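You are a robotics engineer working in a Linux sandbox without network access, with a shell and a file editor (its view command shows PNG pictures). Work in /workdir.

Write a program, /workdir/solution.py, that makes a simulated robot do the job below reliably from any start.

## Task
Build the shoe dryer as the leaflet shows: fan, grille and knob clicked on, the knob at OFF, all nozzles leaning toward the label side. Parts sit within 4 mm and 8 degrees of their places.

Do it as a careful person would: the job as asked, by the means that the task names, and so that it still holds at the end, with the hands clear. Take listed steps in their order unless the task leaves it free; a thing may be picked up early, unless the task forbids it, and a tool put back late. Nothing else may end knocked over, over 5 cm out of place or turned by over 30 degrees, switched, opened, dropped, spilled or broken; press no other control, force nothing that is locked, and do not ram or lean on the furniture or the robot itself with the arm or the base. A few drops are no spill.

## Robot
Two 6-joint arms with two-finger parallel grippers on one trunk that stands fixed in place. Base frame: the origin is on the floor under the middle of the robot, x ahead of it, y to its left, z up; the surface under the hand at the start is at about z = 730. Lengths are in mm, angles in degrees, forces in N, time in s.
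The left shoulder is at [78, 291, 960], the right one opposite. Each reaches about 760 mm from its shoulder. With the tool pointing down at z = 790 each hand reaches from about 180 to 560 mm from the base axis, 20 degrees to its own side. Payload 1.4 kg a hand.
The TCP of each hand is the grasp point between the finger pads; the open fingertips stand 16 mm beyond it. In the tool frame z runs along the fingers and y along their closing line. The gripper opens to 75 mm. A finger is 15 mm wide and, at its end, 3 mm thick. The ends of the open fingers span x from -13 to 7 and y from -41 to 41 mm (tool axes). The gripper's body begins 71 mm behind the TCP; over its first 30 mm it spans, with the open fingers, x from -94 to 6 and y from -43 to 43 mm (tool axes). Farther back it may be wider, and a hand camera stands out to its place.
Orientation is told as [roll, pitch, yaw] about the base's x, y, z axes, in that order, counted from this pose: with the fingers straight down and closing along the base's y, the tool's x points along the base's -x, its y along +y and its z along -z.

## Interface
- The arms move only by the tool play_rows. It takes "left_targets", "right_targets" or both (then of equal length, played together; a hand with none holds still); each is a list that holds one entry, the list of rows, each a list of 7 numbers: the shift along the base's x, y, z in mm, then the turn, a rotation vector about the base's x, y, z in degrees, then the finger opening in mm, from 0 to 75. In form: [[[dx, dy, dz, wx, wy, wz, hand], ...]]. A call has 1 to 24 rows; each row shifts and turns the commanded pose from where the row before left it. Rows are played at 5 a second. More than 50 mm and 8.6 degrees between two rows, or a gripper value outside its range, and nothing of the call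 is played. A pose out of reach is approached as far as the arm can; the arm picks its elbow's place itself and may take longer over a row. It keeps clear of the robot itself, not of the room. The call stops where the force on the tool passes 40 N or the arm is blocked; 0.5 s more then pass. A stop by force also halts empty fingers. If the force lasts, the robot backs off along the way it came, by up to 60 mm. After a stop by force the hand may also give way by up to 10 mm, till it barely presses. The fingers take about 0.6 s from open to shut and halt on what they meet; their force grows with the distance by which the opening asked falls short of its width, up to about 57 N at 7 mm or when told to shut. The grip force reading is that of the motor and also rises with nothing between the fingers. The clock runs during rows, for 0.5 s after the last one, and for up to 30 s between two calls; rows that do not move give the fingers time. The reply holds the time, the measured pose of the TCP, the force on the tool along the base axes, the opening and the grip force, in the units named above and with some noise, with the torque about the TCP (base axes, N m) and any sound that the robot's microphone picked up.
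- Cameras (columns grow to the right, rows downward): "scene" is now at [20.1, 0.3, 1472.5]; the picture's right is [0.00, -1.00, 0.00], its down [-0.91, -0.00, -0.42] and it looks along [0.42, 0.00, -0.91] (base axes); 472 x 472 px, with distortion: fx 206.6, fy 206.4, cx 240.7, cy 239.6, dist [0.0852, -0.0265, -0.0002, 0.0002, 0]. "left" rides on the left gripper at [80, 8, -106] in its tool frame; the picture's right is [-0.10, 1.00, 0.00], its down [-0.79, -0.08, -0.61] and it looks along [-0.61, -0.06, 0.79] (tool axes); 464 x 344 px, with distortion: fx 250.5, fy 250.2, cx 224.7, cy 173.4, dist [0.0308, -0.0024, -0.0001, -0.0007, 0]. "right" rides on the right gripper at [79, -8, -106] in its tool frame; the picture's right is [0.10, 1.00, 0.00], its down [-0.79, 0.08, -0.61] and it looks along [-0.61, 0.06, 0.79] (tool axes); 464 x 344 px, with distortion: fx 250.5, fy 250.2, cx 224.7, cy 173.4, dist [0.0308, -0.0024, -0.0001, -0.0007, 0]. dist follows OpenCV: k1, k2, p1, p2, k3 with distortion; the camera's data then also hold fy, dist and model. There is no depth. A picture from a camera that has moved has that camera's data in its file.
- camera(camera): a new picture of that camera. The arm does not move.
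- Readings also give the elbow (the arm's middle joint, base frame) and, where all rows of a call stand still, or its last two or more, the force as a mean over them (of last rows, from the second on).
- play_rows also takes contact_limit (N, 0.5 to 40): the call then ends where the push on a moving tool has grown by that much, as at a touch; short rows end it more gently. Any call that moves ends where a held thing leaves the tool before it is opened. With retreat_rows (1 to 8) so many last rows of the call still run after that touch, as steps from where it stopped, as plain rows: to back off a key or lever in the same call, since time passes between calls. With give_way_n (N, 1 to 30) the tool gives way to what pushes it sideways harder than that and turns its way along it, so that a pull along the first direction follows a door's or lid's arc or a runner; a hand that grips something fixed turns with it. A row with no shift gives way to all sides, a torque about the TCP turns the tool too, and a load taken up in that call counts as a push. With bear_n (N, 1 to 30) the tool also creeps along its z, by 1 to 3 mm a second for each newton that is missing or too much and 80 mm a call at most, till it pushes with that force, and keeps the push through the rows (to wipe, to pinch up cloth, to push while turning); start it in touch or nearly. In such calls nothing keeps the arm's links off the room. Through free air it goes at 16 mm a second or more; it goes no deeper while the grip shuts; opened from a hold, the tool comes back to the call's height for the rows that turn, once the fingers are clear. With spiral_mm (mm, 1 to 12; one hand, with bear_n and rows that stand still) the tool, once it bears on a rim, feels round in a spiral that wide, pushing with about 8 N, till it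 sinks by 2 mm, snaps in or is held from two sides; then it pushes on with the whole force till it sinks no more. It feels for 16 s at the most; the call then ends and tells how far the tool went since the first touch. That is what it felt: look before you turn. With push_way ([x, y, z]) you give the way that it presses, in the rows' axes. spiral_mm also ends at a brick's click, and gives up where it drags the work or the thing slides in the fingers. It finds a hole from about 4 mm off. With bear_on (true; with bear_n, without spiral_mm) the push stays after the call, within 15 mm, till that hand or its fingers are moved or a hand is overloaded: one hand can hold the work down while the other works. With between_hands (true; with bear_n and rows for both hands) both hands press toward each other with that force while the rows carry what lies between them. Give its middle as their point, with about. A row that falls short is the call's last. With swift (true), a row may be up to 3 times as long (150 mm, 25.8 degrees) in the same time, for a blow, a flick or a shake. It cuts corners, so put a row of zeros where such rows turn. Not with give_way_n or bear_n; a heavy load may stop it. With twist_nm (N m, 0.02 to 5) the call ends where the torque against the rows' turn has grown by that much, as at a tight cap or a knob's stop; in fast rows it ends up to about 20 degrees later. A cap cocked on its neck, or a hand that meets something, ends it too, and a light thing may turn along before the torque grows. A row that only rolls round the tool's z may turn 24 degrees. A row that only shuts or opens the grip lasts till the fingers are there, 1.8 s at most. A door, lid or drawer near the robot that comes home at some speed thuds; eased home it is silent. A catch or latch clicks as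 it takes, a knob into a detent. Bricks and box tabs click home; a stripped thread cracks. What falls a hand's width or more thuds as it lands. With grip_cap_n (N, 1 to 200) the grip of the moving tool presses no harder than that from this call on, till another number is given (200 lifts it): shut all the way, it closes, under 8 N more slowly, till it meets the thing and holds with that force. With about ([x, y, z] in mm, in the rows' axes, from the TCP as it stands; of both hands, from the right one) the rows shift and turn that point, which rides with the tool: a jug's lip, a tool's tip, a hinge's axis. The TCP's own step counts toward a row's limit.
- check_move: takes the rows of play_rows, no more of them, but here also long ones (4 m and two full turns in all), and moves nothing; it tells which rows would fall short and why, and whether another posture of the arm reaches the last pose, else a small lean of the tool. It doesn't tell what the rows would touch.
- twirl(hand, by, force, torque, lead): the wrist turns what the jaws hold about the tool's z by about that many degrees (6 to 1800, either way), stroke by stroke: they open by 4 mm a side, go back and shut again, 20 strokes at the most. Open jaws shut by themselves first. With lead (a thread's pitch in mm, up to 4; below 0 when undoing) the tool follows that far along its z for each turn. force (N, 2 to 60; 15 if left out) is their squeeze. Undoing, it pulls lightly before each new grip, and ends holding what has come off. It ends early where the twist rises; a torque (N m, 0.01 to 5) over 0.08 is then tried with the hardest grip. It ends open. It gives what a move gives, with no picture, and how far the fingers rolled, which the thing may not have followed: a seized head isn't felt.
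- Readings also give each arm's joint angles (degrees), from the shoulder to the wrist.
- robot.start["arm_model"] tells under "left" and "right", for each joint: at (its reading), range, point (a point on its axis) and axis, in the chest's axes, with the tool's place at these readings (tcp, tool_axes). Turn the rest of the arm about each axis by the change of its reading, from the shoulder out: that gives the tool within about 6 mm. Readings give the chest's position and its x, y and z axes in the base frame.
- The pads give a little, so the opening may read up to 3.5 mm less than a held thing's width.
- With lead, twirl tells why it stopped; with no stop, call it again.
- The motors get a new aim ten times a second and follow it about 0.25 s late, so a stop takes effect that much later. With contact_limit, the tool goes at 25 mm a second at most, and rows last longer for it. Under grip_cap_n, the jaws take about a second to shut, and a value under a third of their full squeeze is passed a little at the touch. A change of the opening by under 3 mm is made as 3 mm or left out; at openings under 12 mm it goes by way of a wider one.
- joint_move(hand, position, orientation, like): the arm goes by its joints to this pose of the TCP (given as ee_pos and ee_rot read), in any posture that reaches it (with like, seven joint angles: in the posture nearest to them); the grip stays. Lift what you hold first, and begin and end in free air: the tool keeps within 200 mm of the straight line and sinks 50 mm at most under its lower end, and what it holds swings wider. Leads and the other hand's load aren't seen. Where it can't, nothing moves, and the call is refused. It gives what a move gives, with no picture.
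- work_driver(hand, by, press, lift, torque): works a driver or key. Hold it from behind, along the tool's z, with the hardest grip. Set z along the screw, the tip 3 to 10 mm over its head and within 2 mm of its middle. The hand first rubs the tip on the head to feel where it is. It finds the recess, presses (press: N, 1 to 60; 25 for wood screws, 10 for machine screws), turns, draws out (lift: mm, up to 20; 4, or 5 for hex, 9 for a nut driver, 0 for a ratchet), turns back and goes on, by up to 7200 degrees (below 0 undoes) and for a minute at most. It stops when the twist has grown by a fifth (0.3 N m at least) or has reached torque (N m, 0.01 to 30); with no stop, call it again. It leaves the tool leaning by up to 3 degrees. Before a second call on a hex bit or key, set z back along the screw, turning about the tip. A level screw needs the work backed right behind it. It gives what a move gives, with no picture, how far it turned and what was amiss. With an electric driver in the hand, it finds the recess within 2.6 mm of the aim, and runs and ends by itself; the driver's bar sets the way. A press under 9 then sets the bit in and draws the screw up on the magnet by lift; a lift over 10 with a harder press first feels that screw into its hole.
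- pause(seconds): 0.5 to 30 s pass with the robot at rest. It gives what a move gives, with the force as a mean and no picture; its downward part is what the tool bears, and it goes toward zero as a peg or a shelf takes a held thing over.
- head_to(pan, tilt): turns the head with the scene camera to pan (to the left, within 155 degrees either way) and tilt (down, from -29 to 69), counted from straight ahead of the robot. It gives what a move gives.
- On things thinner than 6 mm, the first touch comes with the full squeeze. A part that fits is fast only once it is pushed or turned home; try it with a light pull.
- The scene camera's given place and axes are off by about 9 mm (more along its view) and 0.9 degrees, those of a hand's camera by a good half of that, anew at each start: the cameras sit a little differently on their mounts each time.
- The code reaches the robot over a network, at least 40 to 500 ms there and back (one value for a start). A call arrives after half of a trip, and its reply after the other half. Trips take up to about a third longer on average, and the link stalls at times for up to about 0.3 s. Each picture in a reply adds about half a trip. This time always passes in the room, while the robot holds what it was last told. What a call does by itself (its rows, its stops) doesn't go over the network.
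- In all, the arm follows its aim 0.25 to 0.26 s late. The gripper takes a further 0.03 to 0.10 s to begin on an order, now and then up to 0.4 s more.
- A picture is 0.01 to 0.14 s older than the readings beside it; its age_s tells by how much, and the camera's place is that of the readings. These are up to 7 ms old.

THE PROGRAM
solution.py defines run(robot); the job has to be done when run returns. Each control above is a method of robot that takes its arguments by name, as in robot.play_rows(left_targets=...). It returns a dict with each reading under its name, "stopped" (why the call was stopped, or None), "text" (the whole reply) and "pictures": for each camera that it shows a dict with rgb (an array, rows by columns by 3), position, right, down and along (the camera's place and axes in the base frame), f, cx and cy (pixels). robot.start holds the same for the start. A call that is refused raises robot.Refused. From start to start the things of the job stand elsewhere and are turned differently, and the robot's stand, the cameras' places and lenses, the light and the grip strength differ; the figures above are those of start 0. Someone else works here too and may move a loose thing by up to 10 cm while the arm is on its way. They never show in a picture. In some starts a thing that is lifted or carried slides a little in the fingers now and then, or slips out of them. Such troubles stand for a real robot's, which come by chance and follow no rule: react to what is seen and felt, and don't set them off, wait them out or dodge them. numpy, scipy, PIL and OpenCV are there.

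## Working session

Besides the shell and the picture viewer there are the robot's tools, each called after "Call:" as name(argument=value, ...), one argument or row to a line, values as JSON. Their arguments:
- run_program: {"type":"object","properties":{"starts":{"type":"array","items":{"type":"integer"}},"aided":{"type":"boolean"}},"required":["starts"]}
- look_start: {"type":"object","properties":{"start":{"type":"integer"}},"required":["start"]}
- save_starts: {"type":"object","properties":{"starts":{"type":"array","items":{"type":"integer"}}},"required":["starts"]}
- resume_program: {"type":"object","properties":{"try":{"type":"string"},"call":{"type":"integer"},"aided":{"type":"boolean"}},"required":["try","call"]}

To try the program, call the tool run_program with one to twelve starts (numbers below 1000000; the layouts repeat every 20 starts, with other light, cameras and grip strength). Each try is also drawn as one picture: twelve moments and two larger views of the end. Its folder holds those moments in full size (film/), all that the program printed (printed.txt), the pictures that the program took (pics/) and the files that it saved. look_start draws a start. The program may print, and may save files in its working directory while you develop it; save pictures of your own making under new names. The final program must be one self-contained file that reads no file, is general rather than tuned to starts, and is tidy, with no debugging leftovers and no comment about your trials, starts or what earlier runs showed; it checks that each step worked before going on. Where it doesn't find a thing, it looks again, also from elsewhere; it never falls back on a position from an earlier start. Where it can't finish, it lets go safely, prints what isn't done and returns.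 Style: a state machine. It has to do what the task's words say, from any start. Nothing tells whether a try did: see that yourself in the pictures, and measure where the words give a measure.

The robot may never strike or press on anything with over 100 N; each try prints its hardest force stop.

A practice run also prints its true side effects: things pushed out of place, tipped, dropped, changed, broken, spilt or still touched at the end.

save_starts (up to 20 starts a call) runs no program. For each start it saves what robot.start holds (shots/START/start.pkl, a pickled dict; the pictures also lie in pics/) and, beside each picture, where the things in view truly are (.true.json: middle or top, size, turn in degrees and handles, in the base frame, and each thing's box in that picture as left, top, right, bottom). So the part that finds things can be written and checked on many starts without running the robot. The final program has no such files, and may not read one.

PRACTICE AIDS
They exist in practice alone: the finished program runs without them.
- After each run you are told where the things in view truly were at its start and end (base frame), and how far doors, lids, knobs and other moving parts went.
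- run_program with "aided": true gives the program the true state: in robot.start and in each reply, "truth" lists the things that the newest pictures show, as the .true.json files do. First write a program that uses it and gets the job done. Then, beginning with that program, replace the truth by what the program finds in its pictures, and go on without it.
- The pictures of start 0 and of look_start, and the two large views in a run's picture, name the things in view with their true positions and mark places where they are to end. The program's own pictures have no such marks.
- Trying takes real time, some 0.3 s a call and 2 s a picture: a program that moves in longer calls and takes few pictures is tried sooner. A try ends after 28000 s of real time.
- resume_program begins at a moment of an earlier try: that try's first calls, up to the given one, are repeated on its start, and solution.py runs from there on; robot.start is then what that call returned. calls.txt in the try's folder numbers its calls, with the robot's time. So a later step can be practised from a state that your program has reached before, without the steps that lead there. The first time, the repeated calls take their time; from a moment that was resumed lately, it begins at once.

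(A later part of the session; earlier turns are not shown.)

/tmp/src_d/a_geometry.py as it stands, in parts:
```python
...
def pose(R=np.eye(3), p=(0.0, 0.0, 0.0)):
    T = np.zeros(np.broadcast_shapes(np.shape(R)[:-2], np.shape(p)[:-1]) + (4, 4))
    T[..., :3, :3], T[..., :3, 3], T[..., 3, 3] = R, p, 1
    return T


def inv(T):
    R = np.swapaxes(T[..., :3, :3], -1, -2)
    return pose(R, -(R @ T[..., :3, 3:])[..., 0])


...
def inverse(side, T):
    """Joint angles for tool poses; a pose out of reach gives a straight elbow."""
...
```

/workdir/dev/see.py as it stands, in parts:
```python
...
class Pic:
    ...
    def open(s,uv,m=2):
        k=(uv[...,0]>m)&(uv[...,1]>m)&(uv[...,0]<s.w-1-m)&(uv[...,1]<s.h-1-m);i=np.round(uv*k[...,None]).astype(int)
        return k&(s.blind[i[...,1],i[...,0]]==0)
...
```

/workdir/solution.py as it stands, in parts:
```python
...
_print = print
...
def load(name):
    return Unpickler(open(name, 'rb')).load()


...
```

```bash
cd /workdir; sed -n 528,625p runs/062_start113/log.txt | cut -c1-150
```

```text
    servo [-3.4  1.8 20.1]
      order 19.3 [0 0 0] [ 3.6  2.1 23.9] [-7.8 -1.2  0. ] 
      order 16.0 [0 0 0] [-6.3 -1.1 12.2] [8.  2.  1.1] 
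      order 19.0 [0 0 0] [15.   5.8 40.8] [-6.8 -1.5  1.5] 
    seen 59 0.48 [ 1.5  0.5 -2.   0.7 -0.5  0.3]
    shot 042 hover
    servo [17.   4.5 43.1]
      order 17.2 [0 0 0] [-23.1  -8.1  -2.8] [11.6  2.6 -0.9] 
      order 20.2 [0 0 0] [25.1  8.6 48.2] [-5.5 -0.9  3.6] 
    seen 51 0.39 [ 1.8  0.2 -2.   0.7 -0.5  0.5]
    shot 043 hover
    servo [26.6  9.1 46.1]
      order 14.2 [0 0 0] [-16.6  -3.3   4.9] [10.6  2.7  0.8] 
      order 17.2 [0 0 0] [ 0.2 -1.7 20.3] [-9.8 -3.6 -2.2] 
      order 17.2 [0 0 0] [ 3.3 -1.8 18.6] [-1.2 -0.4 -1.4] 
      order 17.2 [0 0 0] [ 0.9 -1.1 17.4] [8.  1.2 1.9] 
      order 20.2 [0 0 0] [-1.  -0.6 17.5] [ 3.6  0.8 -0.1] 
      order 23.2 [0 0 0] [-0.7  0.5 24.6] [-4.2 -1.3 -1.8] 
      order 19.2 [0 0 0] [-0.7 -0.2 21.4] [-2.2 -1.7 -0.7] 
      order 18.3 [0 0 0] [-0.7 -0.2 18. ] [ 0.7 -1.2  0.2] 
      order 21.3 [0 0 0] [ 1.8  1.1 23.6] [-3.8 -1.5 -0.4] 
      order 18.2 [0 0 0] [-1.2  0.4 17.5] [7.2 1.  1.5] 
      order 21.2 [0 0 0] [ 0.3  0.5 23.7] [-3.5 -1.3  0.1] 
    seen 99 0.9 [ 3.9  0.6  0.1  0.1  0.4 -0. ]
    shot 044 hover
    servo [-3.6 -0.2 23.6]
      order 18.0 [0 0 0] [-0.3  0.6 21. ] [-1.2 -0.8 -0.2] 
      order 17.5 [0 0 0] [ 0.5 -0.3 21. ] [-1.9 -0.8 -0.6] 
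      order 17.0 [0 0 0] [-0.6  0.3 18.2] [5.8 1.9 2.3] 
      order 20.0 [0 0 0] [-1.2 -0.3 20.3] [-7.4 -1.7 -1.3] 
      order 20.0 [0 0 0] [ 0.3  0.  21.4] [-3.1 -1.2 -0.4] 
    seen 116 0.68 [10.7  0.2  1.9  0.2  0.3 -0.2]
    shot 045 hover
    servo [-6.5  0.5 19.6]
      order 15.2 [0 0 0] [-8.6  0.5 17.3] [ 0.9 -0.5  1.6] 
      order 12.2 [0 0 0] [-6.5  1.5 16.6] [6.4 1.1 3.2] 
      order 9.2 [0 0 0] [-7.7  2.1 15.7] [3.3 0.6 2. ] 
      order 15.7 [ 0.  0. -3.] [-7.3  1.1 15.1] [-8.2 -2.4  0.5] 
      order 15.1 [ 0.  0. -5.] [-6.8  0.2 14.7] [ 2.7 -0.2  5.3] 
      order 14.7 [ 0.   0.  -1.5] [-7.5  1.  15.8] [-2.9 -1.1 -0.2] 
  stopped right 774.6 stopped in row 3 (right hand): the force on the tool passed its limit 
      order 15.8 [ 0.   0.  -1.5] [-4.9  2.5 16.8] [-2.8 -0.5 -1.1] 
  stopped right 776.4 stopped in row 5 (right hand): the force on the tool passed its limit 
      order 16.8 [ 0.   0.  -1.5] [-4.9 -9.2  9.7] [ 7.4  0.7 -0.4] 
  stopped right 778.7 stopped in row 8 (right hand): the force on the tool passed its limit 
      order 9.7 [ 0.  0. -5.] [ -0.3 -10.5  17.5] [-8.2 -2.1 -1.6] 
  stopped right 780.2 stopped in row 5 (right hand): the force on the tool passed its limit 
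      order 17.5 [ 0.   0.  -1.5] [ -1.6 -12.3   8.8] [ 7.4  2.5 -0.5] 
  stopped right 782.3 stopped in row 5 (right hand): the arm was blocked; the commanded pose
      order 8.8 [ 0.   0.  -1.5] [ 0.7 -4.9  8.3] [6.7 1.5 0.2] 
  stopped right 784.0 stopped in row 5 (right hand): the force on the tool passed its limit 
      order 8.3 [ 0.   0.  -1.5] [ 0.   1.6 15.4] [-2.7 -0.9 -2.3] 
  stopped right 785.4 stopped in row 5 (right hand): the force on the tool passed its limit 
      order 15.4 [ 0.   0.  -1.5] [-0.4  0.7 13.8] [ 8.   2.4 -0.8] 
      order 13.8 [ 0.   0.  -1.5] [-3.   0.6 15.9] [-16.5  -4.8  -0.7] 
  stopped right 788.1 stopped in row 3 (right hand): the force on the tool passed its limit 
      stir 1.0 [-5.7 -0.3 10. ] [2.6 0.5 0.1]
  stopped right 790.4 stopped in row 8 (right hand): the force on the tool passed its limit 
      order 10.0 [ 0.  0. -5.] [-0.6 -2.3  9.2] [ 9.5  2.5 -0.7] 
  stopped right 792.9 stopped in row 10 (right hand): the force on the tool passed its limit
      order 9.2 [ 0.  0. -8.] [ 3.7 -4.4 12.5] [-6.6 -3.3 -0.4] 
   pressed [ 3.7 -4.4 12.5] 0.0
  stopped right 795.0 stopped in row 5 (right hand): the arm was blocked; the commanded pose
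      order 12.5 [-0. -0. -1.] [-6.9  0.9 -9. ] [ 6.5  2.1 -0.2] 
   try (1.7, 0) True [-6.9  0.9 -9. ]
      creep 40.8 [-0. -0.  0.] [-0.   0.1  0. ] 0.0 [-2.5  0.3 -1. ]
      creep 27.4 [-1.2 -7.3 -7.1] [-0.5  1.4  0. ] 0.0 [-3.9 -0.6 -0.4]
  stopped right 800.0 stopped in row 2 (right hand): the force on the tool passed its limit 
      creep 20.7 [1.5 0.1 0.2] [ 0.2 -0.  -0.1] 10.2 [8.  1.3 1. ]
600 CHECK 800.0 MB 268 364
    refit long tube True 64 0.77 [-0.2  0.6  0.2  0.4 -0.4 -0.1] -0.08
    shot 046 long tube
   seated long tube [-4.1  3.2 -6.9] [-0.9 -0.7  0.2]
    refit long tube True 77 0.85 [-1.   0.4 -0.5 -0.1 -0.2  0.1] -0.05
    shot 047 long tube
   seated long tube [-0.4 -0.7 -0.5] [ 0.2 -0.1  0.1]
604 CHOOSE 805.1 MB 268 364
   short tube [(0.5, [('right', [638.0, -219.0, 740.0], 30), ('right', [501.0, -88.0, 784.0], 30)])]
607 PICK 811.3 MB 268 364
    refit short tube True 104 0.82 [-0.5  0.2  0.4 -0.3  0.  -0.7] -0.28
    shot 048 short tube
      creep 5.0 [-2.5  1.1 -1.2] [-0.2  0.4 -0.8] 0.0 [-1.3 -0.5  1.1]
      creep 33.3 [ 0.5 -0.5  0.2] [-0.3 -0.1 -0.4] 0.0 [-2.9  0.6 -0.3]
      creep 25.0 [1.  0.  0.6] [-0.3 -0.3 -0.4] 0.0 [-3.2 -0.5  0.7]
      creep 17.8 [-1.4 -0.6 -0.8] [-0.3  0.1 -0.4] 0.0 [-2.7 -1.1  0.9]
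      creep 9.4 [1.5 0.3 0.9] [-0.3 -0.2 -0.4] 0.0 [-0.8 -0.8 -0.1]
      creep 1.4 [-2.1 -0.2 -1.2] [-0.3  0.1 -0.4] 1.0 [ 0.7 -0.6  0.2]
      creep 1.0 [-2.3 -0.3 -1.3] [-0.3  0.2 -0.4] -2.1 [1.4 0.7 0.1]
      creep 0.0 [3.6 0.4 2.1] [-0.3 -0.4 -0.5] 0.0 [-4.1 -0.5 -1.1]
      creep 0.0 [-1.3  0.2 -0.7] [-0.3  0.1 -0.3] -0.5 [ 0.  -0.6  0.1]
      creep 0.0 [-1.1 -0.5 -0.7] [-0.3  0.1 -0.4] -1.8 [ 7.9  0.5 -0.4]
    refit short tube True 125 0.79 [-0.3 -0.  -0.2  0.   0.1 -0.1] -0.3
    shot 049 short tube
    before [ 1.  -0.9  2.5 -0.3 -0.2 -0.5]
    width 32.1 34.0 [ 2.5 -0.   3.7 -0.3 -0.4 -0.5]
      creep 25.0 [0. 0. 0.] [0. 0. 0.] 4.3 [-1.1 -0.3 -1.4]
      creep 22.3 [0.8 0.2 0. ] [ 0.1 -0.4  0.1] 0.0 [-0.3  0.4 -0.8]
      creep 16.8 [ 0.3 -0.1  0. ] [ 0.  -0.5  0.1] 0.0 [-0.4 -0.5 -1.7]
```

```bash
cd /workdir && python3 build.py final && grep -c DEV solution.py; cp solution.py /tmp/final_d.py; sed -n 478,527p runs/062_start113/log.txt | grep -a -v creep | cut -c1-150; grep -n "def joint_room" -B8 -A6 src/a_geometry.py | cut -c1-150; cd dev; OMP_NUM_THREADS=1 timeout 60 python3 - <<'E'
from t102 import *
run='062_start113'
job=load(sorted(glob.glob(f'/workdir/runs/{run}/state*.pkl'),key=lambda f:int(re.findall(r'state(\d+)',f)[0]))[2])
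for f in sorted(glob.glob(f'/workdir/runs/{run}/pics/*_right.json'),key=lambda f:int(os.path.basename(f).split('_')[0])):
    n=int(os.path.basename(f).split('_')[0])
    if 540<n<690:
        d=json.load(open(f)); u,_,v=np.linalg.svd(np.c_[d['right'],d['down'],d['along']])
        lib._print(n,inverse('right',pose(u@v,d['position'])@inv(job.rig.told_mount['right'])).round())
lib._print(job.rig.state[30:36].round(1))
E
```

```text
0
515 CARRY 685.2 MB 268 364
   carry [(3.4, [('right', [584.0, -35.0, 784.0], 50), ('right', [584.0, -35.0, 784.0], 50)])]
515 INSERT 685.2 MB 268 364
    hold [(26, 67), (45, 56)] [ 7.3  0.   6.4  0.  -0.5 -0. ] -0.18
    base [(True, 'base', 103, 0.88, 7.57, 2.71)]
    seen 103 0.89 [ 0.4  1.1 -0.8  0.   0.4  0. ]
    shot 038 hover
      order 21.1 [0 0 0] [ 1.7  0.4 14. ] [ 4.3  1.4 -0.2] 
      order 24.1 [0 0 0] [ 1.3  0.1 17.1] [ 4.   0.7 -0.4] 
      order 27.1 [0 0 0] [ 0.9  0.4 20.7] [ 2.2  1.1 -1.5] 
      order 27.0 [0 0 0] [ 0.9  0.4 20.1] [ 3.7  0.2 -0.1] 
      order 27.0 [0 0 0] [ 0.3  0.1 21.8] [3.9 0.6 0. ] 
    seen 110 0.89 [ 0.5  1.4 -0.2 -0.   0.5 -0. ]
    shot 039 hover
    servo [ 0.2 -0.2 21.2]
      order 23.3 [0 0 0] [ 0.  -0.1 18. ] [4.9 1.1 0. ] 
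      order 20.3 [0 0 0] [ 0.1 -0.4 16.8] [ 4.5  0.6 -0.3] 
      order 17.3 [0 0 0] [ 0.2 -0.7 14.2] [ 3.6 -0.2  0.4] 
      order 14.3 [0 0 0] [-0.2 -0.1 10. ] [3.3 0.8 0.1] 
      order 11.3 [0 0 0] [ 0.1 -0.3  8.7] [ 5.   1.5 -0.1] 
      order 8.3 [0 0 0] [ 0.2 -0.1  8.4] [5.3 0.3 2.5] 
      order 8.4 [ 0.  0. -3.] [-0.6 -0.2  7.3] [5.8 0.6 3.7] 
      order 7.3 [ 0.  0. -5.] [-0.9 -0.3  6. ] [ 2.3 -0.5  5. ] 
      order 6.0 [ 0.  0. -8.] [-1.1 -1.4  4.5] [3.1 0.3 7.4] 
      order 4.5 [  0.   0. -11.] [-3.3 -1.8  2.9] [-2.  -1.3  8.9] 
      order 2.9 [  0.   0. -14.] [-3.7 -2.2  1.6] [ 0.2  0.  13.2] 
      order 1.6 [  0.   0. -18.] [-4.2 -2.2 -0.1] [ 0.8  0.8 17.8] 
   pressed [-4.2 -2.2 -0.1] 18.0
      order -0.1 [ -0.   -0.  -12.3] [-3.5 -2.1  1.8] [-2.8 -1.  12.1] 
      order 1.4 [-0.  -0.  -6.7] [-1.4 -0.9  4.8] [-1.3 -1.2  7. ] 
      order 2.9 [-0. -0. -1.] [-0.4  0.1  7.5] [4.3 0.1 2.7] 
   try (0, 0) False [-0.4  0.1  7.5]
      order 12.5 [0 0 0] [-0.5 -0.7  9.5] [-3.8 -0.4 -1.5] 
      order 17.5 [0 0 0] [-0.4 -0.5 17.2] [-10.   -3.2  -1.2] 
      order 22.5 [0 0 0] [-1.1  0.  23.4] [-3.3 -0.6 -1.3] 
      order 27.5 [0 0 0] [-1.9 -0.4 26.8] [-2.9 -1.7 -1.2] 
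    hold [(39, 77), (51, 66)] [ 5.9  0.   5.2 -0.1 -0.2  0. ] -0.19
    base [(True, 'base', 102, 0.93, 0.53, 1.66)]
    seen 102 0.93 [ 0.2  0.8 -0.6 -0.   0.4  0. ]
    shot 040 hover
      order 19.5 [0 0 0] [-0.4  0.7 18.1] [ 1.8 -0.4  0.5] 
      order 22.5 [0 0 0] [-0.6  0.4 21.8] [-3.4 -0.9 -0.7] 
      order 21.2 [0 0 0] [ 0.1  0.6 21.6] [-4.  -1.2 -2. ] 
      order 20.1 [0 0 0] [-0.   0.2 20.9] [1.  1.5 0.1] 
    seen 102 0.86 [ 3.5 -0.9  0.2  0.2  0.3 -0.1]
    shot 041 hover
172-    shoulder = np.degrees(np.arctan2(out, up) - np.arctan2(b * np.sin(bend), a + b * np.cos(bend)))
173-    elbow = np.degrees(bend + np.arctan2(FOREARM[2], FOREARM[0]))
174-    side_tilt = np.degrees(np.arcsin(np.clip(-local[..., 1, 2], -1, 1)))
175-    roll = np.degrees(np.arctan2(local[..., 1, 0], local[..., 1, 1]))
176-    wrist = (pitch - shoulder - elbow) % 360 - 180
177-    return np.stack([plane, shoulder, elbow, wrist, side_tilt, roll], -1)
178-
179-
180:def joint_room(q):
181-    """Degrees left to the nearest joint limit."""
182-    return np.minimum(q - JOINT_LOW, JOINT_HIGH - q).min(-1)
183-
184-
185-def read_pose(reply, side):
186-    roll, pitch, yaw = reply[side + "_ee_rot"]
544 [ -4.  27. 120. -20. -11.  -9.]
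551 [ -5.  35. 113. -21. -10.  -8.]
558 [ -5.  32. 112. -16. -10.  -8.]
561 [18. 61. 39. 56. 45. 61.]
570 [18. 61. 39. 55. 45. 62.]
591 [18. 61. 38. 57. 45. 62.]
597 [18. 64. 33. 60. 45. 62.]
602 [18. 65. 26. 61. 45. 62.]
605 [18. 67. 22. 61. 45. 62.]
617 [18. 64. 32. 60. 45. 62.]
623 [18. 67. 27. 63. 45. 62.]
647 [17. 70. 28. 65. 45. 65.]
650 [22. 46. 52. 59. 19. 82.]
657 [ 8. 48. 70. 28.  3.  6.]
668 [ 8. 56. 65. 26.  2.  5.]
675 [ 8. 54. 61. 32.  2.  5.]
678 [ 30.  29.  91.  29. -14. -27.]
688 [ 30.  31.  93.  26. -14. -27.]
[-0.6 -0.5 -0.3  4.4  1.7  0.9]
```

```bash
cd /workdir && ls && grep -c DEV solution.py; cmp solution.py /tmp/final_d.py && echo same; wc solution.py; cat dev/resume.txt dev/experiment.txt; ls runs | tail -5; free -m
```

```text
build.py
dev
pics
runs
shots
solution.py
src
start0
v
0
same
  2914  18291 150589 solution.py
062_start113
062_start114
062_start115
062_start116
062_start128
               total        used        free      shared  buff/cache   available
Mem:            3984         388        3461          13         397        3596
Swap:              0           0           0
```

Call:
run_program(
  starts=[117,118,119,120,121,122,123],
)

```text
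start 117: the program ran to its end; ended at 1715 s after 1234 calls; force stops 0; side effects: none; picture: runs/063_start117/film.png
truly, at the start (base frame, mm): white dryer base middle [535.0, 20.0, 775.0], turned -90.0 degrees; blue air filter middle [356.0, 149.0, 747.0], turned -135.0 degrees; short air tube middle [634.0, 403.0, 777.0], turned 165.0 degrees; small orange nozzle middle [374.0, 255.0, 751.0], turned -72.0 degrees; short air tube middle [706.0, -365.0, 743.0], turned -100.0 degrees; small orange nozzle middle [513.0, -211.0, 771.0], turned 111.0 degrees; long air tube middle [567.0, 394.0, 805.0], turned 178.0 degrees; large orange nozzle middle [385.0, 335.0, 780.0], turned -90.0 degrees; long air tube middle [522.0, -278.0, 805.0], turned 49.0 degrees; large orange nozzle middle [461.0, -500.0, 752.0], turned 118.0 degrees; black fan rotor middle [308.0, 39.0, 751.0], turned 120.0 degrees; grey fan grille middle [349.0, -81.0, 749.0], turned -90.0 degrees; black timer knob middle [305.0, -165.0, 743.0], turned -95.0 degrees; brown work board middle [480.0, 20.0, 744.0], turned -90.0 degrees
truly, at the end (base frame, mm): white dryer base middle [535.0, 20.0, 775.0], turned -90.0 degrees; blue air filter middle [497.0, 53.0, 807.0], turned -26.0 degrees; short air tube middle [495.0, 129.0, 821.0], turned 90.0 degrees; small orange nozzle middle [485.0, 129.0, 876.0], turned -90.0 degrees; short air tube middle [496.0, -87.0, 821.0], turned -89.0 degrees; small orange nozzle middle [485.0, -86.0, 876.0], turned -90.0 degrees; long air tube middle [579.0, 76.0, 849.0], turned 89.0 degrees; large orange nozzle middle [562.0, 76.0, 940.0], turned -90.0 degrees; long air tube middle [581.0, -34.0, 849.0], turned 91.0 degrees; large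 orange nozzle middle [565.0, -34.0, 940.0], turned -90.0 degrees; grey fan grille middle [497.0, 52.0, 810.0], turned -61.0 degrees; black timer knob middle [493.0, -24.0, 809.0], turned -89.0 degrees
PICK: the knob is not where it was

start 118: the program ran to its end; ended at 1897 s after 1147 calls; force stops 0; side effects: none; picture: runs/063_start118/film.png
truly, at the start (base frame, mm): white dryer base middle [485.0, -80.0, 775.0], turned -90.0 degrees; blue air filter middle [274.0, 140.0, 747.0], turned 118.0 degrees; short air tube middle [566.0, 259.0, 777.0], turned -64.0 degrees; small orange nozzle middle [464.0, 171.0, 771.0], turned 18.0 degrees; short air tube middle [551.0, -265.0, 777.0], turned 87.0 degrees; small orange nozzle middle [463.0, -290.0, 771.0], turned 138.0 degrees; long air tube middle [667.0, 196.0, 747.0], turned -90.0 degrees; large orange nozzle middle [475.0, 305.0, 780.0], turned -19.0 degrees; long air tube middle [315.0, -348.0, 805.0], turned -92.0 degrees; large orange nozzle middle [472.0, -495.0, 780.0], turned -31.0 degrees; black fan rotor middle [369.0, 322.0, 754.0], turned 144.0 degrees; grey fan grille middle [330.0, -132.0, 749.0], turned -90.0 degrees; black timer knob middle [363.0, -266.0, 748.0], turned 177.0 degrees; brown work board middle [430.0, -80.0, 744.0], turned -90.0 degrees
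truly, at the end (base frame, mm): white dryer base middle [485.0, -80.0, 775.0], turned -90.0 degrees; blue air filter middle [448.0, -48.0, 807.0], turned 149.0 degrees; short air tube middle [445.0, 27.0, 821.0], turned -91.0 degrees; small orange nozzle middle [435.0, 27.0, 876.0], turned -90.0 degrees; short air tube middle [446.0, -188.0, 821.0], turned 90.0 degrees; small orange nozzle middle [435.0, -187.0, 876.0], turned -90.0 degrees; long air tube middle [530.0, -24.0, 849.0], turned 90.0 degrees; large orange nozzle middle [513.0, -24.0, 940.0], turned -90.0 degrees; long air tube middle [529.0, -136.0, 849.0], turned -89.0 degrees; large orange nozzle middle [512.0, -136.0, 940.0], turned -90.0 degrees; grey fan grille middle [447.0, -48.0, 810.0], turned -110.0 degrees; black timer knob middle [443.0, -124.0, 809.0], turned -90.0 degrees
PICK: the grille is not where it was

start 119: the program ran to its end; ended at 1877 s after 1268 calls; force stops 0; side effects: none; picture: runs/063_start119/film.png
truly, at the start (base frame, mm): white dryer base middle [535.0, -130.0, 775.0], turned -90.0 degrees; blue air filter middle [316.0, -94.0, 746.0], turned -163.0 degrees; short air tube middle [609.0, 126.0, 777.0], turned 29.0 degrees; small orange nozzle middle [484.0, 157.0, 771.0], turned 166.0 degrees; short air tube middle [675.0, -357.0, 767.0], turned 48.0 degrees; small orange nozzle middle [494.0, -331.0, 771.0], turned 66.0 degrees; long air tube middle [733.0, 223.0, 751.0], turned -162.0 degrees; large orange nozzle middle [497.0, 393.0, 752.0], turned -34.0 degrees; long air tube middle [333.0, -420.0, 805.0], turned 123.0 degrees; large orange nozzle middle [539.0, -419.0, 780.0], turned 99.0 degrees; black fan rotor middle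 [396.0, 43.0, 754.0], turned 42.0 degrees; grey fan grille middle [314.0, -181.0, 748.0], turned 174.0 degrees; black timer knob middle [341.0, -264.0, 748.0], turned -145.0 degrees; brown work board middle [480.0, -130.0, 744.0], turned -90.0 degrees
truly, at the end (base frame, mm): white dryer base middle [536.0, -130.0, 775.0], turned -90.0 degrees; blue air filter middle [498.0, -98.0, 807.0], turned 81.0 degrees; short air tube middle [496.0, -21.0, 821.0], turned 90.0 degrees; small orange nozzle middle [485.0, -20.0, 876.0], turned -91.0 degrees; short air tube middle [496.0, -238.0, 821.0], turned 89.0 degrees; small orange nozzle middle [487.0, -238.0, 876.0], turned -90.0 degrees; long air tube middle [580.0, -74.0, 849.0], turned 90.0 degrees; large orange nozzle middle [563.0, -73.0, 940.0], turned -91.0 degrees; long air tube middle [580.0, -185.0, 849.0], turned 90.0 degrees; large orange nozzle middle [563.0, -186.0, 940.0], turned -90.0 degrees; grey fan grille middle [497.0, -98.0, 810.0], turned -108.0 degrees; black timer knob middle [494.0, -174.0, 809.0], turned -90.0 degrees
PUT_DOWN: the large nozzle is not where it was
PICK: the large nozzle is not where it was

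start 120: the program ran to its end; ended at 1459 s after 1072 calls; force stops 0; side effects: none; picture: runs/063_start120/film.png
truly, at the start (base frame, mm): white dryer base middle [485.0, 70.0, 775.0], turned -90.0 degrees; blue air filter middle [329.0, 187.0, 747.0], turned 31.0 degrees; short air tube middle [584.0, 349.0, 777.0], turned 21.0 degrees; small orange nozzle middle [466.0, 313.0, 751.0], turned 99.0 degrees; short air tube middle [515.0, -158.0, 777.0], turned -166.0 degrees; small orange nozzle middle [456.0, -195.0, 771.0], turned 33.0 degrees; large orange nozzle middle [405.0, 446.0, 780.0], turned 26.0 degrees; long air tube middle [335.0, -451.0, 747.0], turned 174.0 degrees; large orange nozzle middle [439.0, -402.0, 744.0], turned 0.0 degrees; black fan rotor middle [293.0, 305.0, 754.0], turned 167.0 degrees; grey fan grille middle [261.0, -37.0, 747.0], turned 94.0 degrees; black timer knob middle [333.0, -117.0, 748.0], turned -92.0 degrees; brown work board middle [430.0, 70.0, 744.0], turned -90.0 degrees
truly, at the end (base frame, mm): white dryer base middle [485.0, 70.0, 775.0], turned -90.0 degrees; blue air filter middle [447.0, 102.0, 807.0], turned 10.0 degrees; short air tube middle [445.0, 179.0, 821.0], turned -91.0 degrees; small orange nozzle middle [435.0, 179.0, 876.0], turned -91.0 degrees; short air tube middle [445.0, -39.0, 821.0], turned -90.0 degrees; small orange nozzle middle [435.0, -39.0, 876.0], turned -90.0 degrees; long air tube middle [531.0, 125.0, 849.0], turned 90.0 degrees; large orange nozzle middle [515.0, 125.0, 940.0], turned -90.0 degrees; long air tube middle [529.0, 15.0, 849.0], turned -85.0 degrees; large orange nozzle middle [512.0, 15.0, 940.0], turned -89.0 degrees; grey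 fan grille middle [447.0, 102.0, 810.0], turned -145.0 degrees; black timer knob middle [443.0, 26.0, 809.0], turned -90.0 degrees
PICK: the fan is not where it was

start 121: the program ran to its end; ended at 1364 s after 1070 calls; force stops 0; side effects: none; picture: runs/063_start121/film.png
truly, at the start (base frame, mm): white dryer base middle [437.0, 34.0, 775.0], turned -91.0 degrees; blue air filter middle [220.0, 190.0, 746.0], turned -83.0 degrees; short air tube middle [456.0, 327.0, 777.0], turned 87.0 degrees; small orange nozzle middle [367.0, 299.0, 775.0], turned -20.0 degrees; short air tube middle [446.0, -212.0, 777.0], turned -90.0 degrees; small orange nozzle middle [380.0, -172.0, 771.0], turned -66.0 degrees; long air tube middle [532.0, 382.0, 805.0], turned 24.0 degrees; large orange nozzle middle [422.0, 443.0, 780.0], turned 105.0 degrees; long air tube middle [510.0, -333.0, 805.0], turned -111.0 degrees; large orange nozzle middle [412.0, -295.0, 780.0], turned -168.0 degrees; black fan rotor middle [250.0, 393.0, 754.0], turned -83.0 degrees; grey fan grille middle [224.0, -14.0, 749.0], turned -123.0 degrees; black timer knob middle [316.0, -140.0, 748.0], turned 76.0 degrees; brown work board middle [382.0, 35.0, 744.0], turned -91.0 degrees
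truly, at the end (base frame, mm): white dryer base middle [437.0, 34.0, 775.0], turned -91.0 degrees; blue air filter middle [399.0, 68.0, 807.0], turned -11.0 degrees; short air tube middle [400.0, 143.0, 821.0], turned 89.0 degrees; small orange nozzle middle [391.0, 143.0, 876.0], turned -91.0 degrees; short air tube middle [396.0, -72.0, 821.0], turned -91.0 degrees; small orange nozzle middle [386.0, -71.0, 876.0], turned -91.0 degrees; long air tube middle [483.0, 89.0, 849.0], turned 88.0 degrees; large orange nozzle middle [466.0, 90.0, 940.0], turned -91.0 degrees; long air tube middle [482.0, -21.0, 849.0], turned -92.0 degrees; large orange nozzle middle [466.0, -21.0, 940.0], turned -91.0 degrees; grey fan grille middle [400.0, 67.0, 810.0], turned 116.0 degrees; black timer knob middle [394.0, -9.0, 809.0], turned -91.0 degrees

start 122: the program ran to its end; ended at 1638 s after 1137 calls; force stops 0; side effects: none; picture: runs/063_start122/film.png
truly, at the start (base frame, mm): white dryer base middle [449.0, 84.0, 775.0], turned 73.0 degrees; blue air filter middle [265.0, -126.0, 747.0], turned 61.0 degrees; short air tube middle [447.0, 337.0, 777.0], turned -154.0 degrees; small orange nozzle middle [299.0, 313.0, 771.0], turned -18.0 degrees; short air tube middle [599.0, -188.0, 743.0], turned -99.0 degrees; small orange nozzle middle [405.0, -185.0, 771.0], turned -16.0 degrees; long air tube middle [562.0, 342.0, 795.0], turned -153.0 degrees; large orange nozzle middle [417.0, 432.0, 780.0], turned -105.0 degrees; long air tube middle [327.0, -444.0, 747.0], turned -2.0 degrees; large orange nozzle middle [479.0, -251.0, 780.0], turned 72.0 degrees; black fan rotor middle [211.0, 104.0, 752.0], turned -7.0 degrees; grey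 fan grille middle [239.0, 21.0, 749.0], turned 105.0 degrees; black timer knob middle [280.0, -57.0, 748.0], turned -140.0 degrees; brown work board middle [380.0, 70.0, 744.0], turned -90.0 degrees
truly, at the end (base frame, mm): white dryer base middle [449.0, 84.0, 775.0], turned 73.0 degrees; blue air filter middle [476.0, 42.0, 807.0], turned 97.0 degrees; short air tube middle [520.0, 174.0, 821.0], turned -107.0 degrees; small orange nozzle middle [529.0, 171.0, 876.0], turned 72.0 degrees; short air tube middle [456.0, -31.0, 821.0], turned -108.0 degrees; small orange nozzle middle [466.0, -35.0, 876.0], turned 73.0 degrees; long air tube middle [423.0, 149.0, 849.0], turned -108.0 degrees; large orange nozzle middle [438.0, 144.0, 940.0], turned 72.0 degrees; long air tube middle [390.0, 44.0, 849.0], turned 73.0 degrees; large orange nozzle middle [405.0, 38.0, 940.0], turned 74.0 degrees; grey fan grille middle [476.0, 42.0, 810.0], turned -138.0 degrees; black timer knob middle [502.0, 113.0, 809.0], turned 73.0 degrees
PICK: the fan is not where it was

start 123: the program ran to its end; ended at 1604 s after 1147 calls; force stops 0; side effects: none; picture: runs/063_start123/film.png
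truly, at the start (base frame, mm): white dryer base middle [544.0, -44.0, 775.0], turned -96.0 degrees; blue air filter middle [324.0, 174.0, 747.0], turned -16.0 degrees; short air tube middle [624.0, 262.0, 777.0], turned 171.0 degrees; small orange nozzle middle [493.0, 238.0, 771.0], turned -94.0 degrees; short air tube middle [543.0, -283.0, 777.0], turned -34.0 degrees; small orange nozzle middle [417.0, -262.0, 775.0], turned -91.0 degrees; long air tube middle [624.0, 195.0, 805.0], turned -156.0 degrees; large orange nozzle middle [493.0, 324.0, 780.0], turned -86.0 degrees; long air tube middle [382.0, -417.0, 805.0], turned -124.0 degrees; large orange nozzle middle [469.0, -389.0, 756.0], turned -18.0 degrees; black fan rotor middle [343.0, 307.0, 754.0], turned 55.0 degrees; grey fan grille middle [355.0, -56.0, 749.0], turned -2.0 degrees; black timer knob middle [346.0, -186.0, 748.0], turned -83.0 degrees; brown work board middle [466.0, -33.0, 744.0], turned -91.0 degrees
truly, at the end (base frame, mm): white dryer base middle [544.0, -44.0, 775.0], turned -96.0 degrees; blue air filter middle [511.0, -9.0, 807.0], turned -28.0 degrees; short air tube middle [516.0, 68.0, 821.0], turned 84.0 degrees; small orange nozzle middle [506.0, 70.0, 876.0], turned -96.0 degrees; short air tube middle [494.0, -147.0, 821.0], turned 84.0 degrees; small orange nozzle middle [484.0, -146.0, 876.0], turned -96.0 degrees; long air tube middle [596.0, 6.0, 849.0], turned -96.0 degrees; large orange nozzle middle [579.0, 9.0, 940.0], turned -96.0 degrees; long air tube middle [583.0, -104.0, 849.0], turned -95.0 degrees; large orange nozzle middle [567.0, -101.0, 940.0], turned -96.0 degrees; grey fan grille middle [510.0, -8.0, 810.0], turned 20.0 degrees; black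 timer knob middle [498.0, -83.0, 809.0], turned -95.0 degrees
PUT_DOWN: the large nozzle is not where it was
PUT_DOWN: the large nozzle is not where it was
```

View /workdir/runs/063_start120/film.png

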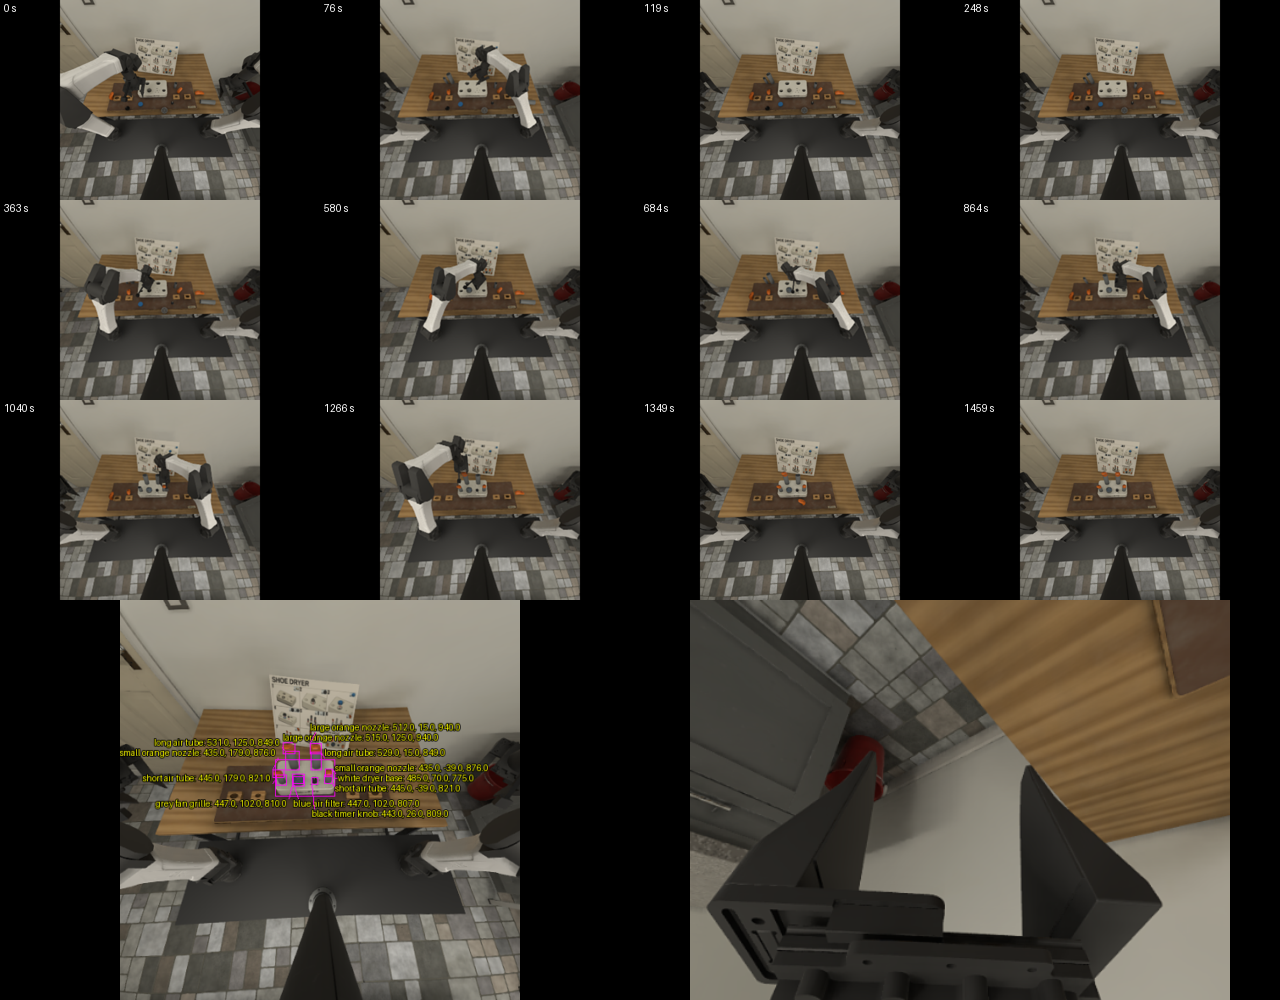

